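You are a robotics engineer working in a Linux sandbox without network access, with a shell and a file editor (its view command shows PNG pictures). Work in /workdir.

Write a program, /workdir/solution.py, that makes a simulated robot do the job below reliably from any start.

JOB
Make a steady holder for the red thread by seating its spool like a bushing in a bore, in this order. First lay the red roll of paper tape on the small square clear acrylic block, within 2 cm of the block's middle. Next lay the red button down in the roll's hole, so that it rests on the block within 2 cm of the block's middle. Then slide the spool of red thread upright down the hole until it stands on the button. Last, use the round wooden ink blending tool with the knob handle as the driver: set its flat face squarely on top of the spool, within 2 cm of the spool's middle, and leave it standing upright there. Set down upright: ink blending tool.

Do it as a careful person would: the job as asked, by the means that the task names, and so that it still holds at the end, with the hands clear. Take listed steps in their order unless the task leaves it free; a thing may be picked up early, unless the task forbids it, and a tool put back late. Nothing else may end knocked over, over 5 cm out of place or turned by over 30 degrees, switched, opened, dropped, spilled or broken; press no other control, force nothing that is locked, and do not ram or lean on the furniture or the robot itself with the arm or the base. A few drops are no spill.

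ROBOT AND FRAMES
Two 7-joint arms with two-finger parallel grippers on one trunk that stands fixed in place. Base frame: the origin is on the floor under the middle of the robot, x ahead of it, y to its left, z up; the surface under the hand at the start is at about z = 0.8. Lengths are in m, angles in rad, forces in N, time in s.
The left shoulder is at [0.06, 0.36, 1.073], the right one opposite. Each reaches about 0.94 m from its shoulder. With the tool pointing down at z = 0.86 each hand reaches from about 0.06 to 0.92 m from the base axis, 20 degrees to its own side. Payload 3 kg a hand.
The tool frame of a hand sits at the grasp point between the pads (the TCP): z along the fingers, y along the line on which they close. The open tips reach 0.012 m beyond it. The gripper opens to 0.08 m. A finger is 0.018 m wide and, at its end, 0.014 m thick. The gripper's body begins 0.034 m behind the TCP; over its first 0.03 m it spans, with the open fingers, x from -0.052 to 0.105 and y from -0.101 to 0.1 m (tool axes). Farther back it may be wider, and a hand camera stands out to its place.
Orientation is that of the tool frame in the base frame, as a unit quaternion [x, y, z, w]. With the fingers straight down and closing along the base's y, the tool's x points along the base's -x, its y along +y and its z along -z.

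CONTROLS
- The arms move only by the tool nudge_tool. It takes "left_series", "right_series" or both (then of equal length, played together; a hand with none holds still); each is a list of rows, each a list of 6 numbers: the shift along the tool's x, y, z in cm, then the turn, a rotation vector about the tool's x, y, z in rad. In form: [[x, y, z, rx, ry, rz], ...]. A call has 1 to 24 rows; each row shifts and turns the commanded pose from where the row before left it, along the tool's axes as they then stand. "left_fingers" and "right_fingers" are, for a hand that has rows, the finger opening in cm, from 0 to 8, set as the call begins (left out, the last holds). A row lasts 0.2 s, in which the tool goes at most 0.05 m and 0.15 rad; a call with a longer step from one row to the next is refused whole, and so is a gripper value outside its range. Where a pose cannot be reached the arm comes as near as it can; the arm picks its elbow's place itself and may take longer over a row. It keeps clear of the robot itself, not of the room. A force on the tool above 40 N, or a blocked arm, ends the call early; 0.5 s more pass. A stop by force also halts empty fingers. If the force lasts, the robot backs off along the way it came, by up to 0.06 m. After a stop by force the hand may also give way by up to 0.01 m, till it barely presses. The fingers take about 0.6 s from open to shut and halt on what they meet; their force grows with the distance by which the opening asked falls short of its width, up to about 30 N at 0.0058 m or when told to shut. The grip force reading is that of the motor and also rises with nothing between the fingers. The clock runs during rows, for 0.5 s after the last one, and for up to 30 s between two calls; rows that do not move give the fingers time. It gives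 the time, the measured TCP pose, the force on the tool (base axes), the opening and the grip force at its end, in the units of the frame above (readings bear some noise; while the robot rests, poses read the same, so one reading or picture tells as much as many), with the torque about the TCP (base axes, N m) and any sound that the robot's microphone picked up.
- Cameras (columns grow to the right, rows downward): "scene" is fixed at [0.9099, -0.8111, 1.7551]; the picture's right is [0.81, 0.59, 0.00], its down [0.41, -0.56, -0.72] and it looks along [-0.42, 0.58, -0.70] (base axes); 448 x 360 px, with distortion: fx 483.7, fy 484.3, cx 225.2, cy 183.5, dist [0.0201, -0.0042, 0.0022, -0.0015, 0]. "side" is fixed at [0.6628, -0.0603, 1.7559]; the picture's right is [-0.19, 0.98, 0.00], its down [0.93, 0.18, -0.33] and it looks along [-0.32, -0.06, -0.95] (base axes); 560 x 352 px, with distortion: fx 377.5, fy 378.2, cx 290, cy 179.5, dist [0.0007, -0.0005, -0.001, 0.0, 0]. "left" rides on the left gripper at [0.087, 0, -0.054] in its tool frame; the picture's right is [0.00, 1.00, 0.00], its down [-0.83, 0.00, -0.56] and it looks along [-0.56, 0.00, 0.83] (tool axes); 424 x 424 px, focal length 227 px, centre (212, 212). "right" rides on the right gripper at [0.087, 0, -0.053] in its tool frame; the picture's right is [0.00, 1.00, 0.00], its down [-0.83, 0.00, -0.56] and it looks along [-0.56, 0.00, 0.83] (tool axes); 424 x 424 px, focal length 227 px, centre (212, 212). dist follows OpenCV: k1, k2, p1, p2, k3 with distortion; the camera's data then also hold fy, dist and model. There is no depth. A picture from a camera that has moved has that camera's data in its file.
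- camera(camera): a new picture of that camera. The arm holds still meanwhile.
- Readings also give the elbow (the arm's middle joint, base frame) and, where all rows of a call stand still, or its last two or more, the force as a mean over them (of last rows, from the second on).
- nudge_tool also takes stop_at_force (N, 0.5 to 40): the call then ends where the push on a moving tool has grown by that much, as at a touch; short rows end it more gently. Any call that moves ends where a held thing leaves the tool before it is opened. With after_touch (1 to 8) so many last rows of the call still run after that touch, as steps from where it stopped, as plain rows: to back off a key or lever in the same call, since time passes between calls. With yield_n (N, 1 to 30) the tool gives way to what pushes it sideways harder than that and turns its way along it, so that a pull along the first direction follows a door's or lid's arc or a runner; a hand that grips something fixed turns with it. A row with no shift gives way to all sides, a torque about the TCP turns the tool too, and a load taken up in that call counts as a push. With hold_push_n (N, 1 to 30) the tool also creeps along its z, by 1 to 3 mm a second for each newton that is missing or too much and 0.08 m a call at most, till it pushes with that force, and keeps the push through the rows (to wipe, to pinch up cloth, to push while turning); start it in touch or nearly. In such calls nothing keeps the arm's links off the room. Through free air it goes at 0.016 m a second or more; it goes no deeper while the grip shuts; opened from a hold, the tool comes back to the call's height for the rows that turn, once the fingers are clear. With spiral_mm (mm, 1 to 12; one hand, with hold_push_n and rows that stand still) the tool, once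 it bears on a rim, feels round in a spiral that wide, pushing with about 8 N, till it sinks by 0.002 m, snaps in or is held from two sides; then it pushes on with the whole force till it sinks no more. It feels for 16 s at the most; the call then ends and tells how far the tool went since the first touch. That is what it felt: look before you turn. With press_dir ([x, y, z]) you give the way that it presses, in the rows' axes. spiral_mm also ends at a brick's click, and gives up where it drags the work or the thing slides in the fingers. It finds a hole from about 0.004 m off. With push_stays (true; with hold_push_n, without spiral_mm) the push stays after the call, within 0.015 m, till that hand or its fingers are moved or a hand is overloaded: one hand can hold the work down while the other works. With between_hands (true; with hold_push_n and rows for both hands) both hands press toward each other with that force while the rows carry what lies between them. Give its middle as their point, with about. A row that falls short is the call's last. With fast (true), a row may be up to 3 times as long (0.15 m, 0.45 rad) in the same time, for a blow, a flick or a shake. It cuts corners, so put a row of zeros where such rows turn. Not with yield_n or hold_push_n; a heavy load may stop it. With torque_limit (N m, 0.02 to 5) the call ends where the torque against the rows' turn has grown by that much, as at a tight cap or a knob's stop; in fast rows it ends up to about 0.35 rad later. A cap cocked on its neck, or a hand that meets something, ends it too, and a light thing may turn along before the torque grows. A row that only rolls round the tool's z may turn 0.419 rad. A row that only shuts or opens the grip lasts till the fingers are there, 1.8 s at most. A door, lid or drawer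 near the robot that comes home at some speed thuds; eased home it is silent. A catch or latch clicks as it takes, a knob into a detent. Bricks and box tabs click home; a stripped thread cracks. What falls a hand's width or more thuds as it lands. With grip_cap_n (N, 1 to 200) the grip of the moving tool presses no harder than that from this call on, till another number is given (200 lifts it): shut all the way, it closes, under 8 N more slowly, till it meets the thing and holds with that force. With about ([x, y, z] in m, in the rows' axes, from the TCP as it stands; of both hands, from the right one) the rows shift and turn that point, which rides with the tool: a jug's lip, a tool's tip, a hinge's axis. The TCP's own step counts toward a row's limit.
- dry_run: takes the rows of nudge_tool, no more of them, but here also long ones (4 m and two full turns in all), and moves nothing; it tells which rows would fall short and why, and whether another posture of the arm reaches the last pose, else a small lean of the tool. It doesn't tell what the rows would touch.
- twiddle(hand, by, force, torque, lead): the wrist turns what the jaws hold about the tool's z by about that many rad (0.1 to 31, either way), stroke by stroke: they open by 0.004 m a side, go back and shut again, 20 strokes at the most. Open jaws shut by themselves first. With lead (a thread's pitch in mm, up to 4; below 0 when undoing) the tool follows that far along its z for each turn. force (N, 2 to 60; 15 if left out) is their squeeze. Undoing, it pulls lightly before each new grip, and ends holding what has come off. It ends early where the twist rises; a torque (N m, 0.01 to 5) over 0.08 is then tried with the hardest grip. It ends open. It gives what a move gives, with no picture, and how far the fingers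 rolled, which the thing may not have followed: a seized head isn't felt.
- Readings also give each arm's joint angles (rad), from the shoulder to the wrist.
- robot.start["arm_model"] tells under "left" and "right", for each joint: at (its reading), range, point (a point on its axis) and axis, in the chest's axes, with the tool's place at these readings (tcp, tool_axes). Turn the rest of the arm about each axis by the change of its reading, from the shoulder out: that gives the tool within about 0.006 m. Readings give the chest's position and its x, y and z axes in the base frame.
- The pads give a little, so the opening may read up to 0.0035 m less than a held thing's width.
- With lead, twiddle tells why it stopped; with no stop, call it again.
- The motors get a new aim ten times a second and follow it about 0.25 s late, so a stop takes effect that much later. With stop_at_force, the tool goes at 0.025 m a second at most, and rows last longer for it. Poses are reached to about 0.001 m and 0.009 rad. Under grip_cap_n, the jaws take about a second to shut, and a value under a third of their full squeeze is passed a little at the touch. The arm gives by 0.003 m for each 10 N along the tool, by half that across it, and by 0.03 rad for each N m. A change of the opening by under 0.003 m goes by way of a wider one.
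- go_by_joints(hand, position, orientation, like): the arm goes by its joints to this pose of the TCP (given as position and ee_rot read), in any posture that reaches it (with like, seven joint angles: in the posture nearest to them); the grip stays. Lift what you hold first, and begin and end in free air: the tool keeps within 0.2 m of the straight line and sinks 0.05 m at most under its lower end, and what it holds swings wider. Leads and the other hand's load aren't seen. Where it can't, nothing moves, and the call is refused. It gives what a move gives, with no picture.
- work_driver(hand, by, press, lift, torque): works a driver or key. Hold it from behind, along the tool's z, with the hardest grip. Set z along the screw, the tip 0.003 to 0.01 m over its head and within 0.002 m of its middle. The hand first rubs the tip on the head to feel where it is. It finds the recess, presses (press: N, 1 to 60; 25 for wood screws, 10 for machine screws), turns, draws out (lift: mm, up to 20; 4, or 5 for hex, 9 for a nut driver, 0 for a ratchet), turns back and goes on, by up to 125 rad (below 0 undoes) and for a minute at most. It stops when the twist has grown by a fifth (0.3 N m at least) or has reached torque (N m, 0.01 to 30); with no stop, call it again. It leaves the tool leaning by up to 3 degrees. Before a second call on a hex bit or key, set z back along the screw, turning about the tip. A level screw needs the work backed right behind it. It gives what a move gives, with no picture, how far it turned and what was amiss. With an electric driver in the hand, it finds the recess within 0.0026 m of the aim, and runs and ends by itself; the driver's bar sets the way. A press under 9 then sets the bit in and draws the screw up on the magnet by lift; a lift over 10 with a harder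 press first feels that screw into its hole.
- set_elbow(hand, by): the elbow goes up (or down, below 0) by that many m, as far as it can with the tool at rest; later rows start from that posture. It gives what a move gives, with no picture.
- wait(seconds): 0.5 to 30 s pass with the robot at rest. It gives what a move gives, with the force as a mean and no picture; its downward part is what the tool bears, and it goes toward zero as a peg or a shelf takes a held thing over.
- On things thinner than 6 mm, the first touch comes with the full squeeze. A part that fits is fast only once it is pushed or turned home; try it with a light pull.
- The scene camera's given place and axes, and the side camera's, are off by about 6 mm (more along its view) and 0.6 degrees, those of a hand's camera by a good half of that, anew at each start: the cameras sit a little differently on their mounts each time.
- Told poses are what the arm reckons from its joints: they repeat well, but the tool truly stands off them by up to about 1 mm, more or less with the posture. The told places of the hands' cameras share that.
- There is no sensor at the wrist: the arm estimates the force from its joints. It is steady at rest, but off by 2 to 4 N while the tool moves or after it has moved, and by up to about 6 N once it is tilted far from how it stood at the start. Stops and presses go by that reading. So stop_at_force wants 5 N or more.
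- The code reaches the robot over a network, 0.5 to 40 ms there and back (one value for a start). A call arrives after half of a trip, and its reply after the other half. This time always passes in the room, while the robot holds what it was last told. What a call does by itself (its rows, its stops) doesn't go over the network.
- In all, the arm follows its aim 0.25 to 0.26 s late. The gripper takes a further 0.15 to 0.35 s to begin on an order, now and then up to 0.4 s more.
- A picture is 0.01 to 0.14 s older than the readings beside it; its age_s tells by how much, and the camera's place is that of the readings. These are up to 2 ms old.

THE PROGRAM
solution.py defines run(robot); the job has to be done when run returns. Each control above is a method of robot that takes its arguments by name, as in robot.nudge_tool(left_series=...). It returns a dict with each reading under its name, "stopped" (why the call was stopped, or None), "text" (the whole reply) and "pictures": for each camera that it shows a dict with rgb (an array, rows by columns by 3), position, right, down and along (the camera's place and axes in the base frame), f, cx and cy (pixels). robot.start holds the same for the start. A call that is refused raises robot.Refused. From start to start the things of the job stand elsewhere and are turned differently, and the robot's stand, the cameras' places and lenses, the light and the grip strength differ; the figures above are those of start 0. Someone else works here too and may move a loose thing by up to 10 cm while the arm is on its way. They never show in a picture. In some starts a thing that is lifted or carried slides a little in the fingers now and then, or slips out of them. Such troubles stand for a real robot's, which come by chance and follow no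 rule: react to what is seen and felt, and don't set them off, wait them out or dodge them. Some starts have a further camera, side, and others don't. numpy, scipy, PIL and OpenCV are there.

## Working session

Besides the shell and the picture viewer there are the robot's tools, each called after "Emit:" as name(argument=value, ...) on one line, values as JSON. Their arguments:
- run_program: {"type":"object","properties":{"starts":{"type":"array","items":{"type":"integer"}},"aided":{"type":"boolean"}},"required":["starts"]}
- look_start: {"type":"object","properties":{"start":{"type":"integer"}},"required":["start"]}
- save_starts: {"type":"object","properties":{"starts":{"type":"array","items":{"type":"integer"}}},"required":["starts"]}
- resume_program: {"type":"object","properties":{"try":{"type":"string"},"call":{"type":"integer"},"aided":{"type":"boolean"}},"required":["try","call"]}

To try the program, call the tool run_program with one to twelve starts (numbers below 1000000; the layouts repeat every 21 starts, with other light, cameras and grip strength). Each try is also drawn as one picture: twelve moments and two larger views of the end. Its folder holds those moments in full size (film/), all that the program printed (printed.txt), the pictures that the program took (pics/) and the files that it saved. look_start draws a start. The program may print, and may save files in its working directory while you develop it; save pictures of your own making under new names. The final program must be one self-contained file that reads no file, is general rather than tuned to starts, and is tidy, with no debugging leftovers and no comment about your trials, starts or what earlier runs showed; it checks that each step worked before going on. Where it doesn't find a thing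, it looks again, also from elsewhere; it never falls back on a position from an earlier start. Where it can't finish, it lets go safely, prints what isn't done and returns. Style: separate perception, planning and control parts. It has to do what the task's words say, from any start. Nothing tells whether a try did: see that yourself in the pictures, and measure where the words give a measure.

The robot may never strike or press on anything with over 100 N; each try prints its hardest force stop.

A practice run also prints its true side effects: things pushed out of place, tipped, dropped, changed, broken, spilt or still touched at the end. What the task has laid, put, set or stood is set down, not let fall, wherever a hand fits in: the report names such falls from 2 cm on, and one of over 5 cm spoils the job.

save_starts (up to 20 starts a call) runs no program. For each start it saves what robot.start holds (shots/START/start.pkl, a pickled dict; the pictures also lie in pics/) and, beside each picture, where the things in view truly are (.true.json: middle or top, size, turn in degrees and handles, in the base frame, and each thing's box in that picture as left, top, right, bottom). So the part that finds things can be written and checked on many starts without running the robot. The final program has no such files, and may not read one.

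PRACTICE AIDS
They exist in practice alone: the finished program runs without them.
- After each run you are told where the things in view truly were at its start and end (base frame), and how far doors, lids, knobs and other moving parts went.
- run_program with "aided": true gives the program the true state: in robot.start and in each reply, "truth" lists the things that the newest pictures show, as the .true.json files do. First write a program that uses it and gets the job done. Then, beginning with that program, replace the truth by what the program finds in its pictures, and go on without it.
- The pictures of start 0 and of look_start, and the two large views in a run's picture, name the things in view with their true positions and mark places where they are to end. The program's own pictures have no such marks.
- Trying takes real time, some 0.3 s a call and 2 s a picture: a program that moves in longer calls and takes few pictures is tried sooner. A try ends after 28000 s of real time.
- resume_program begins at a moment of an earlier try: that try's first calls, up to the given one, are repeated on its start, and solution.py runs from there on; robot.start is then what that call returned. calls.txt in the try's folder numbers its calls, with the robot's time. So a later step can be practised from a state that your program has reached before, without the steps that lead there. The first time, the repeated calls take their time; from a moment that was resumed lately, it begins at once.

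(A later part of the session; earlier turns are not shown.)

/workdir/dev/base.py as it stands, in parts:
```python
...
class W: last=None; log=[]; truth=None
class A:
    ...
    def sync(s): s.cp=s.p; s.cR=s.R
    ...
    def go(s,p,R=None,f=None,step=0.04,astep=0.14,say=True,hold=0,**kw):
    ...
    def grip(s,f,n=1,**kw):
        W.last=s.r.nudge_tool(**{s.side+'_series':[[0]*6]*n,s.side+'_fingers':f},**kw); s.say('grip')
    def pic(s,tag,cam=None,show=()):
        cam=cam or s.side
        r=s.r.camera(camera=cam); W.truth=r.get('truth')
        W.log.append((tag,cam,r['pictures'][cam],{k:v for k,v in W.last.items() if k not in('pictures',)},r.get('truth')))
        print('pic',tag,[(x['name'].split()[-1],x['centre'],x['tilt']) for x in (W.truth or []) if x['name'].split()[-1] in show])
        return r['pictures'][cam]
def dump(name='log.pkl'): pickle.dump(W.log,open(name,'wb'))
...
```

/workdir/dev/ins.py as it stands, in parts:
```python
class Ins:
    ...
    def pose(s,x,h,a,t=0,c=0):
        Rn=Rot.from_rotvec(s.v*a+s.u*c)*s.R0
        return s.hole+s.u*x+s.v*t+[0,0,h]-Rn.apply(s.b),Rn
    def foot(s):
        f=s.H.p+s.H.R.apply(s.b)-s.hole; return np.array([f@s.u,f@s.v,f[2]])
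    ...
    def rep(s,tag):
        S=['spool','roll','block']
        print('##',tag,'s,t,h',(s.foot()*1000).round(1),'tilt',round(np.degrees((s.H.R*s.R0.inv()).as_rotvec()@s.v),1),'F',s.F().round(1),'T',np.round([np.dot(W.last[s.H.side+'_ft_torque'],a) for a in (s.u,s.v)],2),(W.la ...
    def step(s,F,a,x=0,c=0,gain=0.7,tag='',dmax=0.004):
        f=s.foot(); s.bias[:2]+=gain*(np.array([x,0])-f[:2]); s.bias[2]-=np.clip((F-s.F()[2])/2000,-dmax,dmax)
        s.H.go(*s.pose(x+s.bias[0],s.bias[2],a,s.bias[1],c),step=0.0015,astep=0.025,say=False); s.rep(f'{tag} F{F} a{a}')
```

View /workdir/dev/a.png

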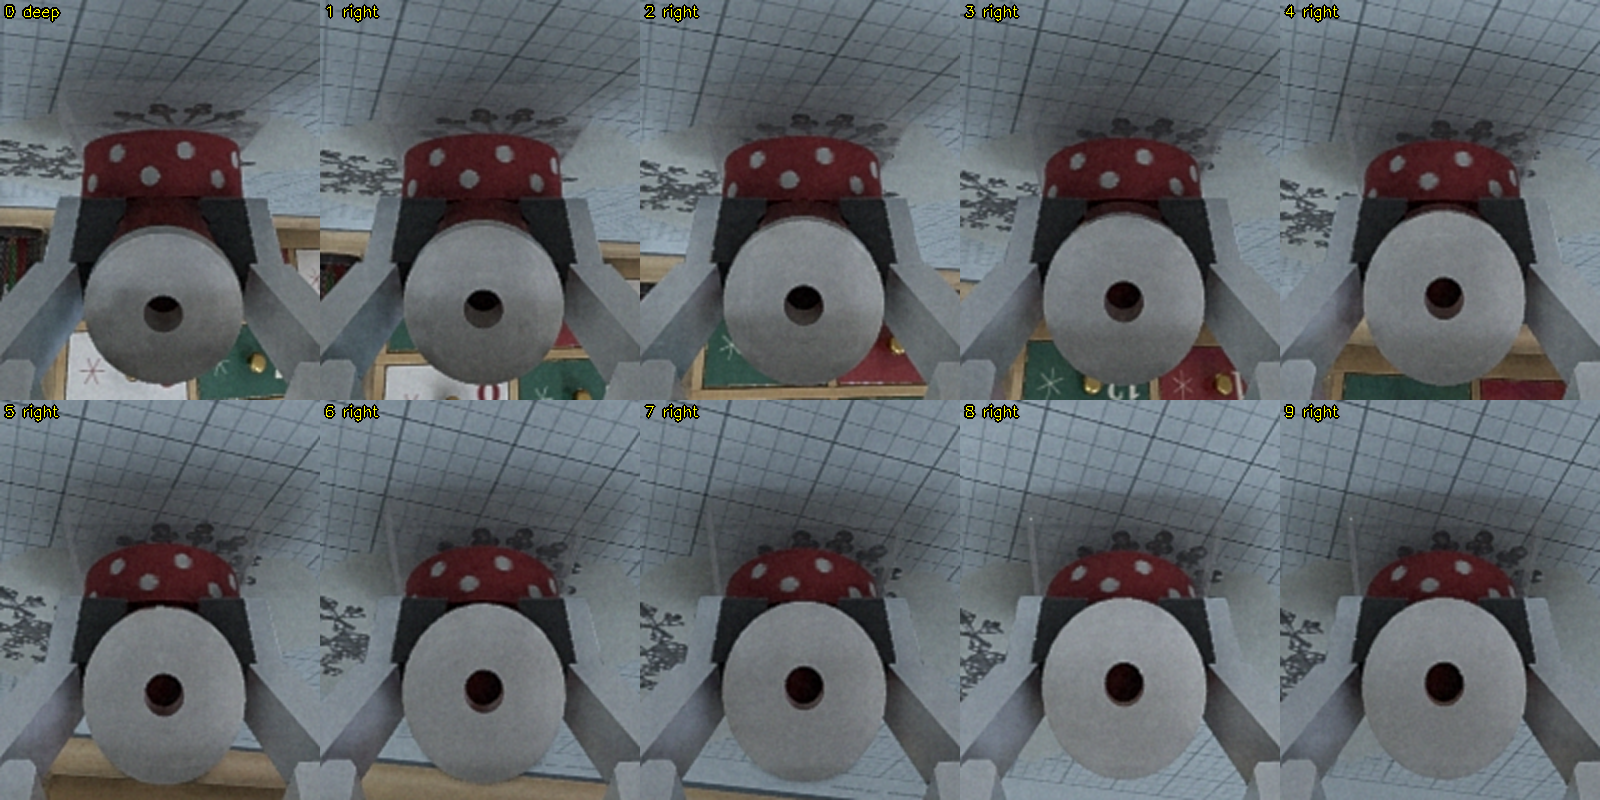

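```bash
cd /workdir; ls dev runs; cat dev/base.py dev/ins.py dev/e10.py
```

```text
dev:
a.png
b.png
base.py
cam.py
crop.py
e1.py
e10.py
e2.py
e3.py
e4.py
e5.py
e6.py
e7.py
e8.py
e9.py
ins.py
m0.png
mont.py
sc.png
sd.png
sheet.py
showlog.py
tile.py

runs:
003_start0
004_start0
005_start0
006_start0
007_start0
008_start0
009_start0
010_start0
011_start0
012_start0
import numpy as np, pickle, json
from scipy.spatial.transform import Rotation as Rot
def down(yaw=0.0, lean=0.0):
    return Rot.from_euler('z', yaw) * Rot.from_quat([0,1,0,0]) * Rot.from_euler('y', lean)
class W: last=None; log=[]; truth=None
class A:
    def __init__(s, robot, side):
        s.r=robot; s.side=side
        if W.last is None: W.last=robot.start; W.truth=robot.start.get('truth')
        s.sync()
    def sync(s): s.cp=s.p; s.cR=s.R
    @property
    def p(s): return np.array(W.last[s.side+'_position'])
    @property
    def R(s): return Rot.from_quat(W.last[s.side+'_ee_rot'])
    def go(s,p,R=None,f=None,step=0.04,astep=0.14,say=True,hold=0,**kw):
        R=s.cR if R is None else R; p=np.array(p,float); p0,R0=s.cp,s.cR
        rv=(R0.inv()*R).as_rotvec()
        n=int(max(1,np.ceil(np.linalg.norm(p-p0)/step),np.ceil(np.linalg.norm(rv)/astep)))
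        rows=[list(map(float,np.r_[(R0*Rot.from_rotvec(rv*i/n)).inv().apply((p-p0)/n)*100,rv/n])) for i in range(n)]+[[0.]*6]*hold
        s.cp,s.cR=p,R
        for i in range(0,len(rows),24):
            a={s.side+'_series':rows[i:i+24]}
            if f is not None: a[s.side+'_fingers']=f
            W.last=s.r.nudge_tool(**a,**kw)
            if W.last['stopped']: s.sync(); break
        if say: s.say('go',p,R)
        return W.last
    def settle(s,p,R=None,n=3,tol=0.0002):
        p=np.array(p,float)
        for i in range(n):
            e=p-s.p
            if np.linalg.norm(e)<tol: break
            s.go(s.cp+e,None,say=False); s.say('  settle',p,R)
    def say(s,tag,p=None,R=None):
        l=W.last
        print(tag,'t',l['time'],'p',s.p,'err',None if p is None else ((s.p-np.array(p))*1000).round(1),None if R is None else (R.inv()*s.R).as_rotvec().round(4),'F',l[s.side+'_contact_force'],'w',l[s.side+'_width'],l[s.side+'_finger_force'],'stop',(l['stopped'] or '')[:60],*[f'{k}={v}' for k,v in l.items() if not k.startswith(('left','right','chest','stop')) and k not in('text','time','stopped','truth','pictures','arm_model')])
    def grip(s,f,n=1,**kw):
        W.last=s.r.nudge_tool(**{s.side+'_series':[[0]*6]*n,s.side+'_fingers':f},**kw); s.say('grip')
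    def pic(s,tag,cam=None,show=()):
        cam=cam or s.side
        r=s.r.camera(camera=cam); W.truth=r.get('truth')
        W.log.append((tag,cam,r['pictures'][cam],{k:v for k,v in W.last.items() if k not in('pictures',)},r.get('truth')))
        print('pic',tag,[(x['name'].split()[-1],x['centre'],x['tilt']) for x in (W.truth or []) if x['name'].split()[-1] in show])
        return r['pictures'][cam]
def dump(name='log.pkl'): pickle.dump(W.log,open(name,'wb'))
def truth(name):
    return [np.array(x['centre']) for x in W.truth if x['name']==name]
class Ins:
    def __init__(s,H,b,hole,sign=1,axis='y'):
        s.H=H; s.b=np.array(b); s.hole=np.array(hole); s.R0=H.R
        u=s.R0.apply([sign,0,0] if axis=='y' else [0,sign,0]); u[2]=0; s.u=u/np.linalg.norm(u); s.v=np.cross([0,0,1],s.u); s.bias=np.zeros(3)
    def pose(s,x,h,a,t=0,c=0):
        Rn=Rot.from_rotvec(s.v*a+s.u*c)*s.R0
        return s.hole+s.u*x+s.v*t+[0,0,h]-Rn.apply(s.b),Rn
    def foot(s):
        f=s.H.p+s.H.R.apply(s.b)-s.hole; return np.array([f@s.u,f@s.v,f[2]])
    def F(s): return np.array([np.dot(W.last[s.H.side+'_contact_force'],a) for a in (s.u,s.v,[0,0,1])])
    def rep(s,tag):
        S=['spool','roll','block']
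        print('##',tag,'s,t,h',(s.foot()*1000).round(1),'tilt',round(np.degrees((s.H.R*s.R0.inv()).as_rotvec()@s.v),1),'F',s.F().round(1),'T',np.round([np.dot(W.last[s.H.side+'_ft_torque'],a) for a in (s.u,s.v)],2),(W.last['stopped'] or '')[:50],[(x['name'].split()[-1],x['centre'],x['tilt']) for x in W.last['truth'] if x['name'].split()[-1] in S][:3])
    def step(s,F,a,x=0,c=0,gain=0.7,tag='',dmax=0.004):
        f=s.foot(); s.bias[:2]+=gain*(np.array([x,0])-f[:2]); s.bias[2]-=np.clip((F-s.F()[2])/2000,-dmax,dmax)
        s.H.go(*s.pose(x+s.bias[0],s.bias[2],a,s.bias[1],c),step=0.0015,astep=0.025,say=False); s.rep(f'{tag} F{F} a{a}')
def run(robot):
    R=A(robot,'right'); b=np.array([0,0,0.0296]); foot=R.p+R.R.apply(b)
    I=Ins(R,b,[foot[0],foot[1],0.829]); a=0.52
    R.go(*I.pose(0,0.012,0),step=0.005,say=False)
    R.go(*I.pose(0,0.012,a),step=0.005,astep=0.06,say=False)
    R.go(*I.pose(-0.0005,0.002,a),step=0.001,say=False); I.bias[2]=0.002; I.rep('in')
    for F in (8,16,24,28,30,30,30,30): I.step(F,a,-0.0005)
    R.pic('deep')
    for aa in (0.45,0.38,0.31,0.24,0.18,0.12,0.06,0,0): I.step(30,aa,-0.0005); R.pic('right')
    dump()
```

```bash
cd /workdir; cat runs/005_start0/calls.txt | cut -c1-200 | tail -40; cat shots/0/pics/*scene*.true.json | head -c 6000
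```

```text
10 12.0 s nudge_tool
11 13.8 s nudge_tool
12 13.8 s camera
13 14.9 s nudge_tool
14 16.0 s nudge_tool
15 16.1 s camera
16 18.4 s nudge_tool
17 19.7 s nudge_tool
18 21.2 s nudge_tool
19 21.9 s nudge_tool
20 21.9 s camera
21 23.0 s nudge_tool
22 23.0 s camera
23 24.3 s nudge_tool
24 27.4 s nudge_tool
25 27.4 s camera
26 29.0 s nudge_tool
27 29.1 s camera
28 30.7 s nudge_tool
29 31.8 s nudge_tool
30 31.8 s camera
31 32.5 s nudge_tool
32 34.6 s nudge_tool
33 36.1 s nudge_tool
34 36.9 s nudge_tool
35 37.6 s nudge_tool
36 38.3 s nudge_tool
37 38.3 s camera
38 39.4 s nudge_tool
39 39.4 s camera
40 40.9 s nudge_tool
41 43.0 s nudge_tool
42 43.0 s camera
43 43.9 s nudge_tool
44 44.6 s nudge_tool
45 45.3 s nudge_tool
46 46.0 s nudge_tool
47 46.0 s camera
48 48.4 s nudge_tool
49 48.4 s camera
{"time_s": 0.0, "things": [{"name": "red paper tape roll", "centre": [0.353, -0.225, 0.807], "size": [0.042, 0.04, 0.015], "yaw": -166.0, "tilt": 0, "foot_top_z": [0.8, 0.815], "box": [180, 220, 197, 237]}, {"name": "small acrylic block", "centre": [0.662, -0.058, 0.809], "size": [0.048, 0.048, 0.01], "yaw": -75.0, "tilt": 0, "foot_top_z": [0.804, 0.814], "box": [316, 232, 339, 252]}, {"name": "button", "centre": [0.532, -0.38, 0.802], "size": [0.022, 0.021, 0.004], "yaw": 92.0, "tilt": 0, "foot_top_z": [0.8, 0.804], "box": [202, 305, 212, 314]}, {"name": "thread spool", "centre": [0.443, 0.155, 0.821], "size": [0.028, 0.028, 0.043], "yaw": 37.0, "tilt": 0, "foot_top_z": [0.8, 0.843], "box": [290, 150, 300, 166]}, {"name": "ink blending tool", "centre": [0.366, 0.137, 0.832], "size": [0.032, 0.032, 0.065], "yaw": 111.0, "tilt": 0, "foot_top_z": [0.8, 0.865], "box": [264, 139, 274, 161]}, {"name": "large acrylic block", "centre": [0.605, 0.225, 0.806], "size": [0.084, 0.064, 0.012],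 "yaw": -82.0, "tilt": 0, "foot_top_z": [0.8, 0.812], "box": [340, 157, 371, 184]}, {"name": "cream note card", "centre": [0.705, 0.225, 0.8], "size": [0.089, 0.064, 0.0], "yaw": -87.0, "tilt": 0, "foot_top_z": [0.8, 0.8], "box": [372, 174, 404, 201]}, {"name": "white background card", "centre": [0.62, 0.35, 0.8], "size": [0.075, 0.1, 0.0], "yaw": -94.0, "tilt": 0, "foot_top_z": [0.8, 0.8], "box": [357, 139, 399, 165]}, {"name": "blue ink pad lid", "centre": [0.805, 0.225, 0.812], "size": [0.075, 0.052, 0.011], "yaw": -95.0, "tilt": 0, "foot_top_z": [0.807, 0.818], "box": [409, 186, 440, 212]}, {"name": "blue ink pad", "centre": [0.805, 0.225, 0.807], "size": [0.075, 0.052, 0.014], "yaw": -95.0, "tilt": 0, "foot_top_z": [0.8, 0.813], "box": [409, 199, 438, 214]}, {"name": "button", "centre": [0.505, -0.25, 0.802], "size": [0.022, 0.021, 0.004], "yaw": -90.0, "tilt": 0, "foot_top_z": [0.8, 0.804], "box": [227, 261, 236, 269]}, {"name": "noel stamp", "centre": [0.785, 0.32, 0.813], "size": [0.05, 0.03, 0.026], "yaw": -100.0, "tilt": 0, "foot_top_z": [0.8, 0.826], "box": [420, 166, 440, 185]}, {"name": "teal sparkle pen", "centre": [0.577, -0.415, 0.806], "size": [0.011, 0.011, 0.139], "yaw": 92.0, "tilt": 90, "foot_top_z": [0.8, 0.811], "box": [202, 306, 234, 346]}, {"name": "fine-tip glue bottle", "centre": [0.505, -0.45, 0.812], "size": [0.024, 0.024, 0.061], "yaw": -90.0, "tilt": 90, "foot_top_z": [0.8, 0.824], "box": [164, 312, 187, 333]}, {"name": "glue nozzle", "centre": [0.545, -0.45, 0.812], "size": [0.018, 0.018, 0.033], "yaw": -90.0, "tilt": 90, "foot_top_z": [0.803, 0.821], "box": [182, 326, 198, 339]}, {"name": "silver sparkle pen", "centre": [0.614, -0.418, 0.806], "size": [0.011, 0.011, 0.139], "yaw": 95.0, "tilt": 90, "foot_top_z": [0.8, 0.811], "box": [216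, 315, 246, 358]}]}
```

```bash
cd /workdir; cat dev/e8.py; echo ------; cat dev/e9.py; echo -----; cat runs/011_start0/printed.txt | cut -c1-260 | tail -40
```

```text
def run(robot):
    R=A(robot,'right'); S=['spool','roll','block']
    R.grip(5); R.sync(); c=R.p.copy(); R0=down(0.3)
    R.pic('rel',show=S)
    R.go([c[0],c[1],0.90],R0,step=0.02); R.grip(0); R.pic('above',show=S)
    R.go([c[0],c[1],0.885],R0,step=0.005)
    for f in (5,10,20,30,30):
        W.last=robot.nudge_tool(right_series=[[0]*6]*20,hold_push_n=f); R.say(f'push{f}')
    R.pic('push',show=S)
    R.sync(); R.go(R.p+[0,0,0.003])
    R.go(R.p-[0,0,0.02],step=0.001);R.pic('push40',show=S)
    R.go(R.p+[0,0,0.02],step=0.002); R.pic('out',show=S)
    dump()
------
def run(robot):
    R=A(robot,'right')
    R0=R.R; p0=R.p; b=np.array([0,0,0.0296]); S=['spool','roll','block']
    foot=p0+R0.apply(b); hole=np.array([foot[0],foot[1],0.829])
    u=R0.apply([1,0,0]); u[2]=0; u/=np.linalg.norm(u); v=np.cross([0,0,1],u)
    def pose(s,h,a,t=0):
        Rn=Rot.from_rotvec(v*a)*R0
        return hole+u*s+v*t+[0,0,h]-Rn.apply(b),Rn
    def rep(tag):
        f=R.p+R.R.apply(b)-hole
        print('##',tag,'s,t,h',(np.array([f@u,f@v,f[2]])*1000).round(1),'tilt',round(np.degrees((R.R*R0.inv()).as_rotvec()@v),1),'F',np.round([np.dot(W.last['right_contact_force'],a) for a in (u,v,[0,0,1])],1),'T',W.last['right_ft_torque'],(W.last['stopped'] or '')[:50],[(x['name'].split()[-1],x['centre'],x['tilt']) for x in W.last['truth'] if x['name'].split()[-1] in S][:3])
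    a=0.52
    R.go(*pose(0,0.012,0),step=0.005,say=False)
    R.go(*pose(0,0.012,a),step=0.005,astep=0.06,say=False); rep('tilt'); R.pic('tilt')
    for h in (0.005,0.003,0.001,-0.001,-0.003,-0.005,-0.007):
        R.go(*pose(-0.0005,h,a),step=0.001,say=False); rep(f'h{h}')
        if h in (0.003,-0.003,-0.007): R.pic('dip')
    for aa,h in ((0.42,-0.008),(0.32,-0.010),(0.24,-0.012),(0.16,-0.014),(0.08,-0.015),(0,-0.016)):
        R.go(*pose(0,h,aa),step=0.001,astep=0.025,say=False); rep(f'a{aa}'); R.pic('right')
    dump()
-----
## tilt s,t,h [ 0.4 -1.2 12.2] tilt 29.7 F [-0.1 -1.2  0. ] T [0.06, -0.14, 0.04]  [('roll', [0.661, -0.058, 0.822], 0), ('block', [0.662, -0.058, 0.809], 0), ('spool', [0.651, -0.061, 0.859], 29)]
pic tilt []
## h0.005 s,t,h [ 0.3 -0.4  4.5] tilt 29.7 F [ 0.2 -0.9  0.8] T [-0.06, -0.09, 0.19]  [('roll', [0.66, -0.058, 0.822], 0), ('block', [0.662, -0.058, 0.809], 0), ('spool', [0.651, -0.061, 0.852], 29)]
## h0.003 s,t,h [ 0.1 -0.4  2.5] tilt 29.7 F [ 1.  -1.7  0.8] T [-0.07, -0.08, 0.08]  [('roll', [0.66, -0.059, 0.822], 0), ('block', [0.662, -0.058, 0.809], 0), ('spool', [0.651, -0.061, 0.849], 29)]
pic dip []
## h0.001 s,t,h [-0.1 -0.2  1.9] tilt 29.8 F [ 0.7 -1.3  3.4] T [-0.05, -0.05, 0.11]  [('roll', [0.659, -0.059, 0.822], 0), ('block', [0.662, -0.058, 0.809], 0), ('spool', [0.651, -0.061, 0.849], 29)]
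## h-0.001 s,t,h [-0.1 -0.3  1.7] tilt 29.9 F [ 1.1 -0.5  7.5] T [-0.02, -0.06, 0.14]  [('roll', [0.659, -0.059, 0.821], 1), ('block', [0.662, -0.058, 0.809], 1), ('spool', [0.651, -0.061, 0.848], 29)]
## h-0.003 s,t,h [-0.5 -0.7  1.3] tilt 30.1 F [ 2.  -0.3 11. ] T [0.03, -0.1, 0.11]  [('roll', [0.66, -0.058, 0.821], 0), ('block', [0.662, -0.058, 0.809], 0), ('spool', [0.651, -0.061, 0.848], 30)]
pic dip []
## h-0.005 s,t,h [-0.9 -1.   0.9] tilt 30.2 F [ 2.2  0.1 12. ] T [0.01, -0.12, 0.09]  [('roll', [0.66, -0.058, 0.821], 1), ('block', [0.663, -0.058, 0.809], 1), ('spool', [0.652, -0.06, 0.848], 30)]
## h-0.007 s,t,h [-1.4 -1.2  0.7] tilt 30.4 F [ 1.8  0.5 15.1] T [0.07, -0.2, 0.11]  [('roll', [0.66, -0.058, 0.821], 1), ('block', [0.663, -0.057, 0.809], 1), ('spool', [0.652, -0.06, 0.847], 30)]
pic dip []
## a0.42 s,t,h [-1.5 -1.4  0.2] tilt 24.6 F [ 1.2 -0.8 14.9] T [0.02, -0.23, -0.08]  [('roll', [0.66, -0.057, 0.821], 1), ('block', [0.663, -0.057, 0.809], 1), ('spool', [0.654, -0.059, 0.848], 24)]
pic right []
## a0.32 s,t,h [-1.9 -1.7  0. ] tilt 19.0 F [ 2.2  0.3 17.7] T [0.19, -0.26, 0.05]  [('roll', [0.66, -0.057, 0.821], 1), ('block', [0.663, -0.057, 0.809], 1), ('spool', [0.656, -0.058, 0.848], 19)]
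pic right []
## a0.24 s,t,h [-2.1 -1.5 -0.5] tilt 14.5 F [ 4.1 -1.2 21.2] T [0.06, -0.06, 0.0]  [('roll', [0.661, -0.057, 0.821], 1), ('block', [0.663, -0.057, 0.809], 1), ('spool', [0.658, -0.058, 0.849], 15)]
pic right []
## a0.16 s,t,h [-2.5 -1.7 -0.7] tilt 9.7 F [ 4.7  0.5 24.1] T [-0.1, -0.12, -0.02]  [('roll', [0.661, -0.057, 0.821], 0), ('block', [0.663, -0.057, 0.809], 0), ('spool', [0.66, -0.057, 0.849], 10)]
pic right []
## a0.08 s,t,h [-3.3 -1.7 -0.6] tilt 5.4 F [ 4.4 -0.6 26.8] T [-0.03, -0.05, -0.04]  [('roll', [0.661, -0.057, 0.821], 0), ('block', [0.663, -0.057, 0.809], 0), ('spool', [0.662, -0.056, 0.849], 5)]
pic right []
## a0 s,t,h [-3.7 -2.1 -0.5] tilt 0.6 F [ 4.6 -0.3 28.5] T [-0.12, -0.04, 0.06]  [('roll', [0.662, -0.056, 0.821], 1), ('block', [0.663, -0.057, 0.809], 0), ('spool', [0.664, -0.056, 0.85], 1)]
pic right []
```

```bash
cd /workdir; cat > dev/e11.py <<'E'
def run(robot):
    R=A(robot,'right'); b=np.array([0,0,0.0296]); foot=R.p+R.R.apply(b); R0=R.R
    I=Ins(R,b,[foot[0],foot[1],0.829]); a=0.26
    R.go(*I.pose(0,0.010,0),step=0.005,say=False)
    R.go(*I.pose(0,0.010,a),step=0.005,astep=0.06,say=False)
    R.go(*I.pose(0.0,0.002,a),step=0.001,say=False); I.bias[2]=0.002; I.rep('in')
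    for F,aa in ((6,a),(12,a),(16,0.2),(20,0.14),(24,0.08),(26,0.03),(26,0),(26,0)): I.step(F,aa)
    R.pic('held',show=['spool','roll'])
    top=R.p+R.R.apply([0,0,0.0296-0.043])
    for F in (12,3): I.step(F,0,dmax=0.008)
    R.grip(5); R.sync()
    R.go(R.p+[0,0,0.04],R0); R.grip(0); R.pic('above',show=['spool','roll'])
    J=Ins(R,[0,0,0.0126],top); J.R0=R0
    R.go(*J.pose(0,0.004,0),step=0.005,say=False); J.bias[2]=0.004; J.rep('over')
    for F in (8,16,24,32,35): J.step(F,0)
    for d in (0.006,0.012,0.018):
        z=J.bias[2]
        R.go(*J.pose(J.bias[0],z-d,0,J.bias[1]),step=0.05,say=False); J.rep(f'stroke {d}'); print(W.last['text'][:500])
        R.pic('s',show=['spool','roll'])
        J.bias[2]=J.foot()[2]; J.bias[:2]=0
        R.go(*J.pose(0,J.bias[2],0),step=0.005,say=False)
        for F in (16,28,34): J.step(F,0,dmax=0.007)
    J.step(0,0,dmax=0.03)
    R.go(R.p+[0,0,0.03],R0); R.pic('end',show=['spool','roll'])
    dump()
E
cat dev/base.py dev/ins.py dev/e11.py > solution.py
```

```text
(no output)
```

Emit:
resume_program(try="005_start0", call=46, aided=true)

```text
start 0: the program ran to its end; ended at 92 s after 45 calls; force stops 3, the hardest at 58 N; side effects: none; picture: runs/013_start0/film.png
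truly, at the start (base frame, m): red paper tape roll middle [0.353, -0.225, 0.807], turned -166.0 degrees; small acrylic block middle [0.662, -0.058, 0.809], turned -75.0 degrees; button middle [0.532, -0.38, 0.802], turned 92.0 degrees; thread spool middle [0.443, 0.155, 0.821], turned 37.0 degrees; ink blending tool middle [0.366, 0.137, 0.832], turned 111.0 degrees; large acrylic block middle [0.605, 0.225, 0.806], turned -82.0 degrees; cream note card middle [0.705, 0.225, 0.8], turned -87.0 degrees; white background card middle [0.62, 0.35, 0.8], turned -94.0 degrees; blue ink pad lid middle [0.805, 0.225, 0.812], turned -95.0 degrees; blue ink pad middle [0.805, 0.225, 0.807], turned -95.0 degrees; button middle [0.505, -0.25, 0.802], turned -90.0 degrees; noel stamp middle [0.785, 0.32, 0.813], turned -100.0 degrees; teal sparkle pen middle [0.577, -0.415, 0.806], turned 92.0 degrees; fine-tip glue bottle middle [0.505, -0.45, 0.812], turned -90.0 degrees; glue nozzle middle [0.545, -0.45, 0.812], turned -90.0 degrees; silver sparkle pen middle [0.614, -0.418, 0.806], turned 95.0 degrees
truly, at the end (base frame, m): red paper tape roll middle [0.656, -0.059, 0.822], turned -166.0 degrees; small acrylic block middle [0.661, -0.058, 0.809], turned -75.0 degrees; thread spool middle [0.656, -0.059, 0.85], turned 5.0 degrees; ink blending tool middle [0.366, 0.137, 0.832], turned 111.0 degrees; medium silver snowflake middle [0.676, -0.047, 0.804], turned -88.0 degrees; white card panel middle [0.718, -0.054, 0.804], turned -129.0 degrees; grid paper pad middle [0.724, -0.061, 0.802], turned -90.0 degrees; small silver snowflake middle [0.718, -0.017, 0.804], turned -67.0 degrees; large silver snowflake middle [0.734, -0.083, 0.804], turned -33.0 degrees; practice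 card middle [0.856, -0.193, 0.816], turned -100.0 degrees; aqua snowflake middle [0.831, -0.228, 0.817], turned -77.0 degrees; scratched cutting plate middle [0.85, -0.208, 0.814], turned -96.0 degrees; frosted base plate middle [0.852, -0.212, 0.807], turned -97.0 degrees; button middle [0.505, -0.25, 0.802], turned -90.0 degrees; yellow plastic shim middle [0.858, -0.209, 0.812], turned -93.0 degrees; art brush middle [0.565, 0.57, 0.805], turned -88.0 degrees
, 0.12]
right_width: 0.0
right_finger_for
pic s [('roll', [0.661, -0.058, 0.822], 0), ('spool', [0.661, -0.058, 0.85], 0)]
##  F16 a0 s,t,h [-0.6 -0.2 -0.2] tilt 0.5 F [-2.9 -0.8 12.9] T [ 0.13 -0.02]  [('roll', [0.659, -0.059, 0.821], 1), ('block', [0.662, -0.058, 0.809], 1), ('spool', [0.658, -0.059, 0.85], 1)]
##  F28 a0 s,t,h [-1.  -0.4 -0.4] tilt 0.6 F [ 1.  -0.  24.7] T [ 0.17 -0.12]  [('roll', [0.659, -0.058, 0.821], 0), ('block', [0.662, -0.058, 0.809], 1), ('spool', [0.659, -0.058, 0.849], 1)]
##  F34 a0 s,t,h [-1.1 -0.6 -0.3] tilt 0.7 F [ 2.4 -0.1 32.9] T [ 0.2  -0.19]  [('roll', [0.659, -0.058, 0.821], 0), ('block', [0.662, -0.058, 0.809], 1), ('spool', [0.659, -0.058, 0.849], 1)]
## stroke 0.018 s,t,h [-2.2 -0.1  0.6] tilt 0.6 F [-2.7 -1.7  4. ] T [ 0.14 -0.23] stopped in row 1 (right hand): the force on the to [('roll', [0.659, -0.058, 0.822], 0), ('block', [0.662, -0.058, 0.809], 0), ('spool', [0.659, -0.058, 0.85], 0)]
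time: 84.0
left_position: [0.4503, 0.4503, 1.0491]
left_ee_rot: [0.0, 1.0, 0.0, -0.001]
left_contact_force: [-0.7, -0.1, -0.6]
left_ft_torque: [-0.08, 0.1, 0.17]
left_width: 0.08
left_finger_force: 0.0
left_joint angles: [-0.045, -0.431, -0.175, 2.567, -0.086, 1.002, -0.157]
left_elbow: [0.0012, 0.3721, 1.394]
right_position: [0.6631, -0.0582, 0.8842]
right_ee_rot: [-0.147, 0.989, 0.0, 0.006]
right_contact_force: [2.1, 2.4, 4.0]
right_ft_torque: [-0.2, 0.18, 0.16]
right_width: 0.0
right_finger_f
pic s [('roll', [0.659, -0.058, 0.822], 0), ('spool', [0.659, -0.058, 0.85], 0)]
##  F16 a0 s,t,h [-1.2 -0.  -0.2] tilt 0.8 F [-2.1 -2.4 12.3] T [ 0.19 -0.06]  [('roll', [0.659, -0.058, 0.821], 1), ('block', [0.662, -0.058, 0.809], 1), ('spool', [0.659, -0.058, 0.85], 1)]
##  F28 a0 s,t,h [-1.2 -0.3 -0.4] tilt 0.9 F [-0.4 -0.9 23.9] T [ 0.25 -0.16]  [('roll', [0.659, -0.058, 0.821], 1), ('block', [0.662, -0.058, 0.809], 1), ('spool', [0.659, -0.058, 0.849], 1)]
##  F34 a0 s,t,h [-1.1 -0.6 -0.3] tilt 1.0 F [ 0.8 -0.9 32.2] T [ 0.23 -0.2 ]  [('roll', [0.659, -0.058, 0.821], 1), ('block', [0.662, -0.058, 0.809], 1), ('spool', [0.659, -0.058, 0.849], 1)]
##  F0 a0 s,t,h [ 2.4 -0.1  0.2] tilt 0.7 F [-2.3 -2.2  8. ] T [0.15 0.06]  [('roll', [0.656, -0.059, 0.821], 1), ('block', [0.661, -0.058, 0.809], 1), ('spool', [0.656, -0.059, 0.85], 2)]
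go t 92.2 p [ 0.658  -0.0593  0.9115] err [-0.7  0.3 -2.3] [ 0.0029 -0.0056  0.004 ] F [-1.1, 1.4, 1.3] w 0.0 0.0 stop 
pic end [('roll', [0.656, -0.059, 0.822], 0), ('spool', [0.656, -0.059, 0.85], 0)]
```

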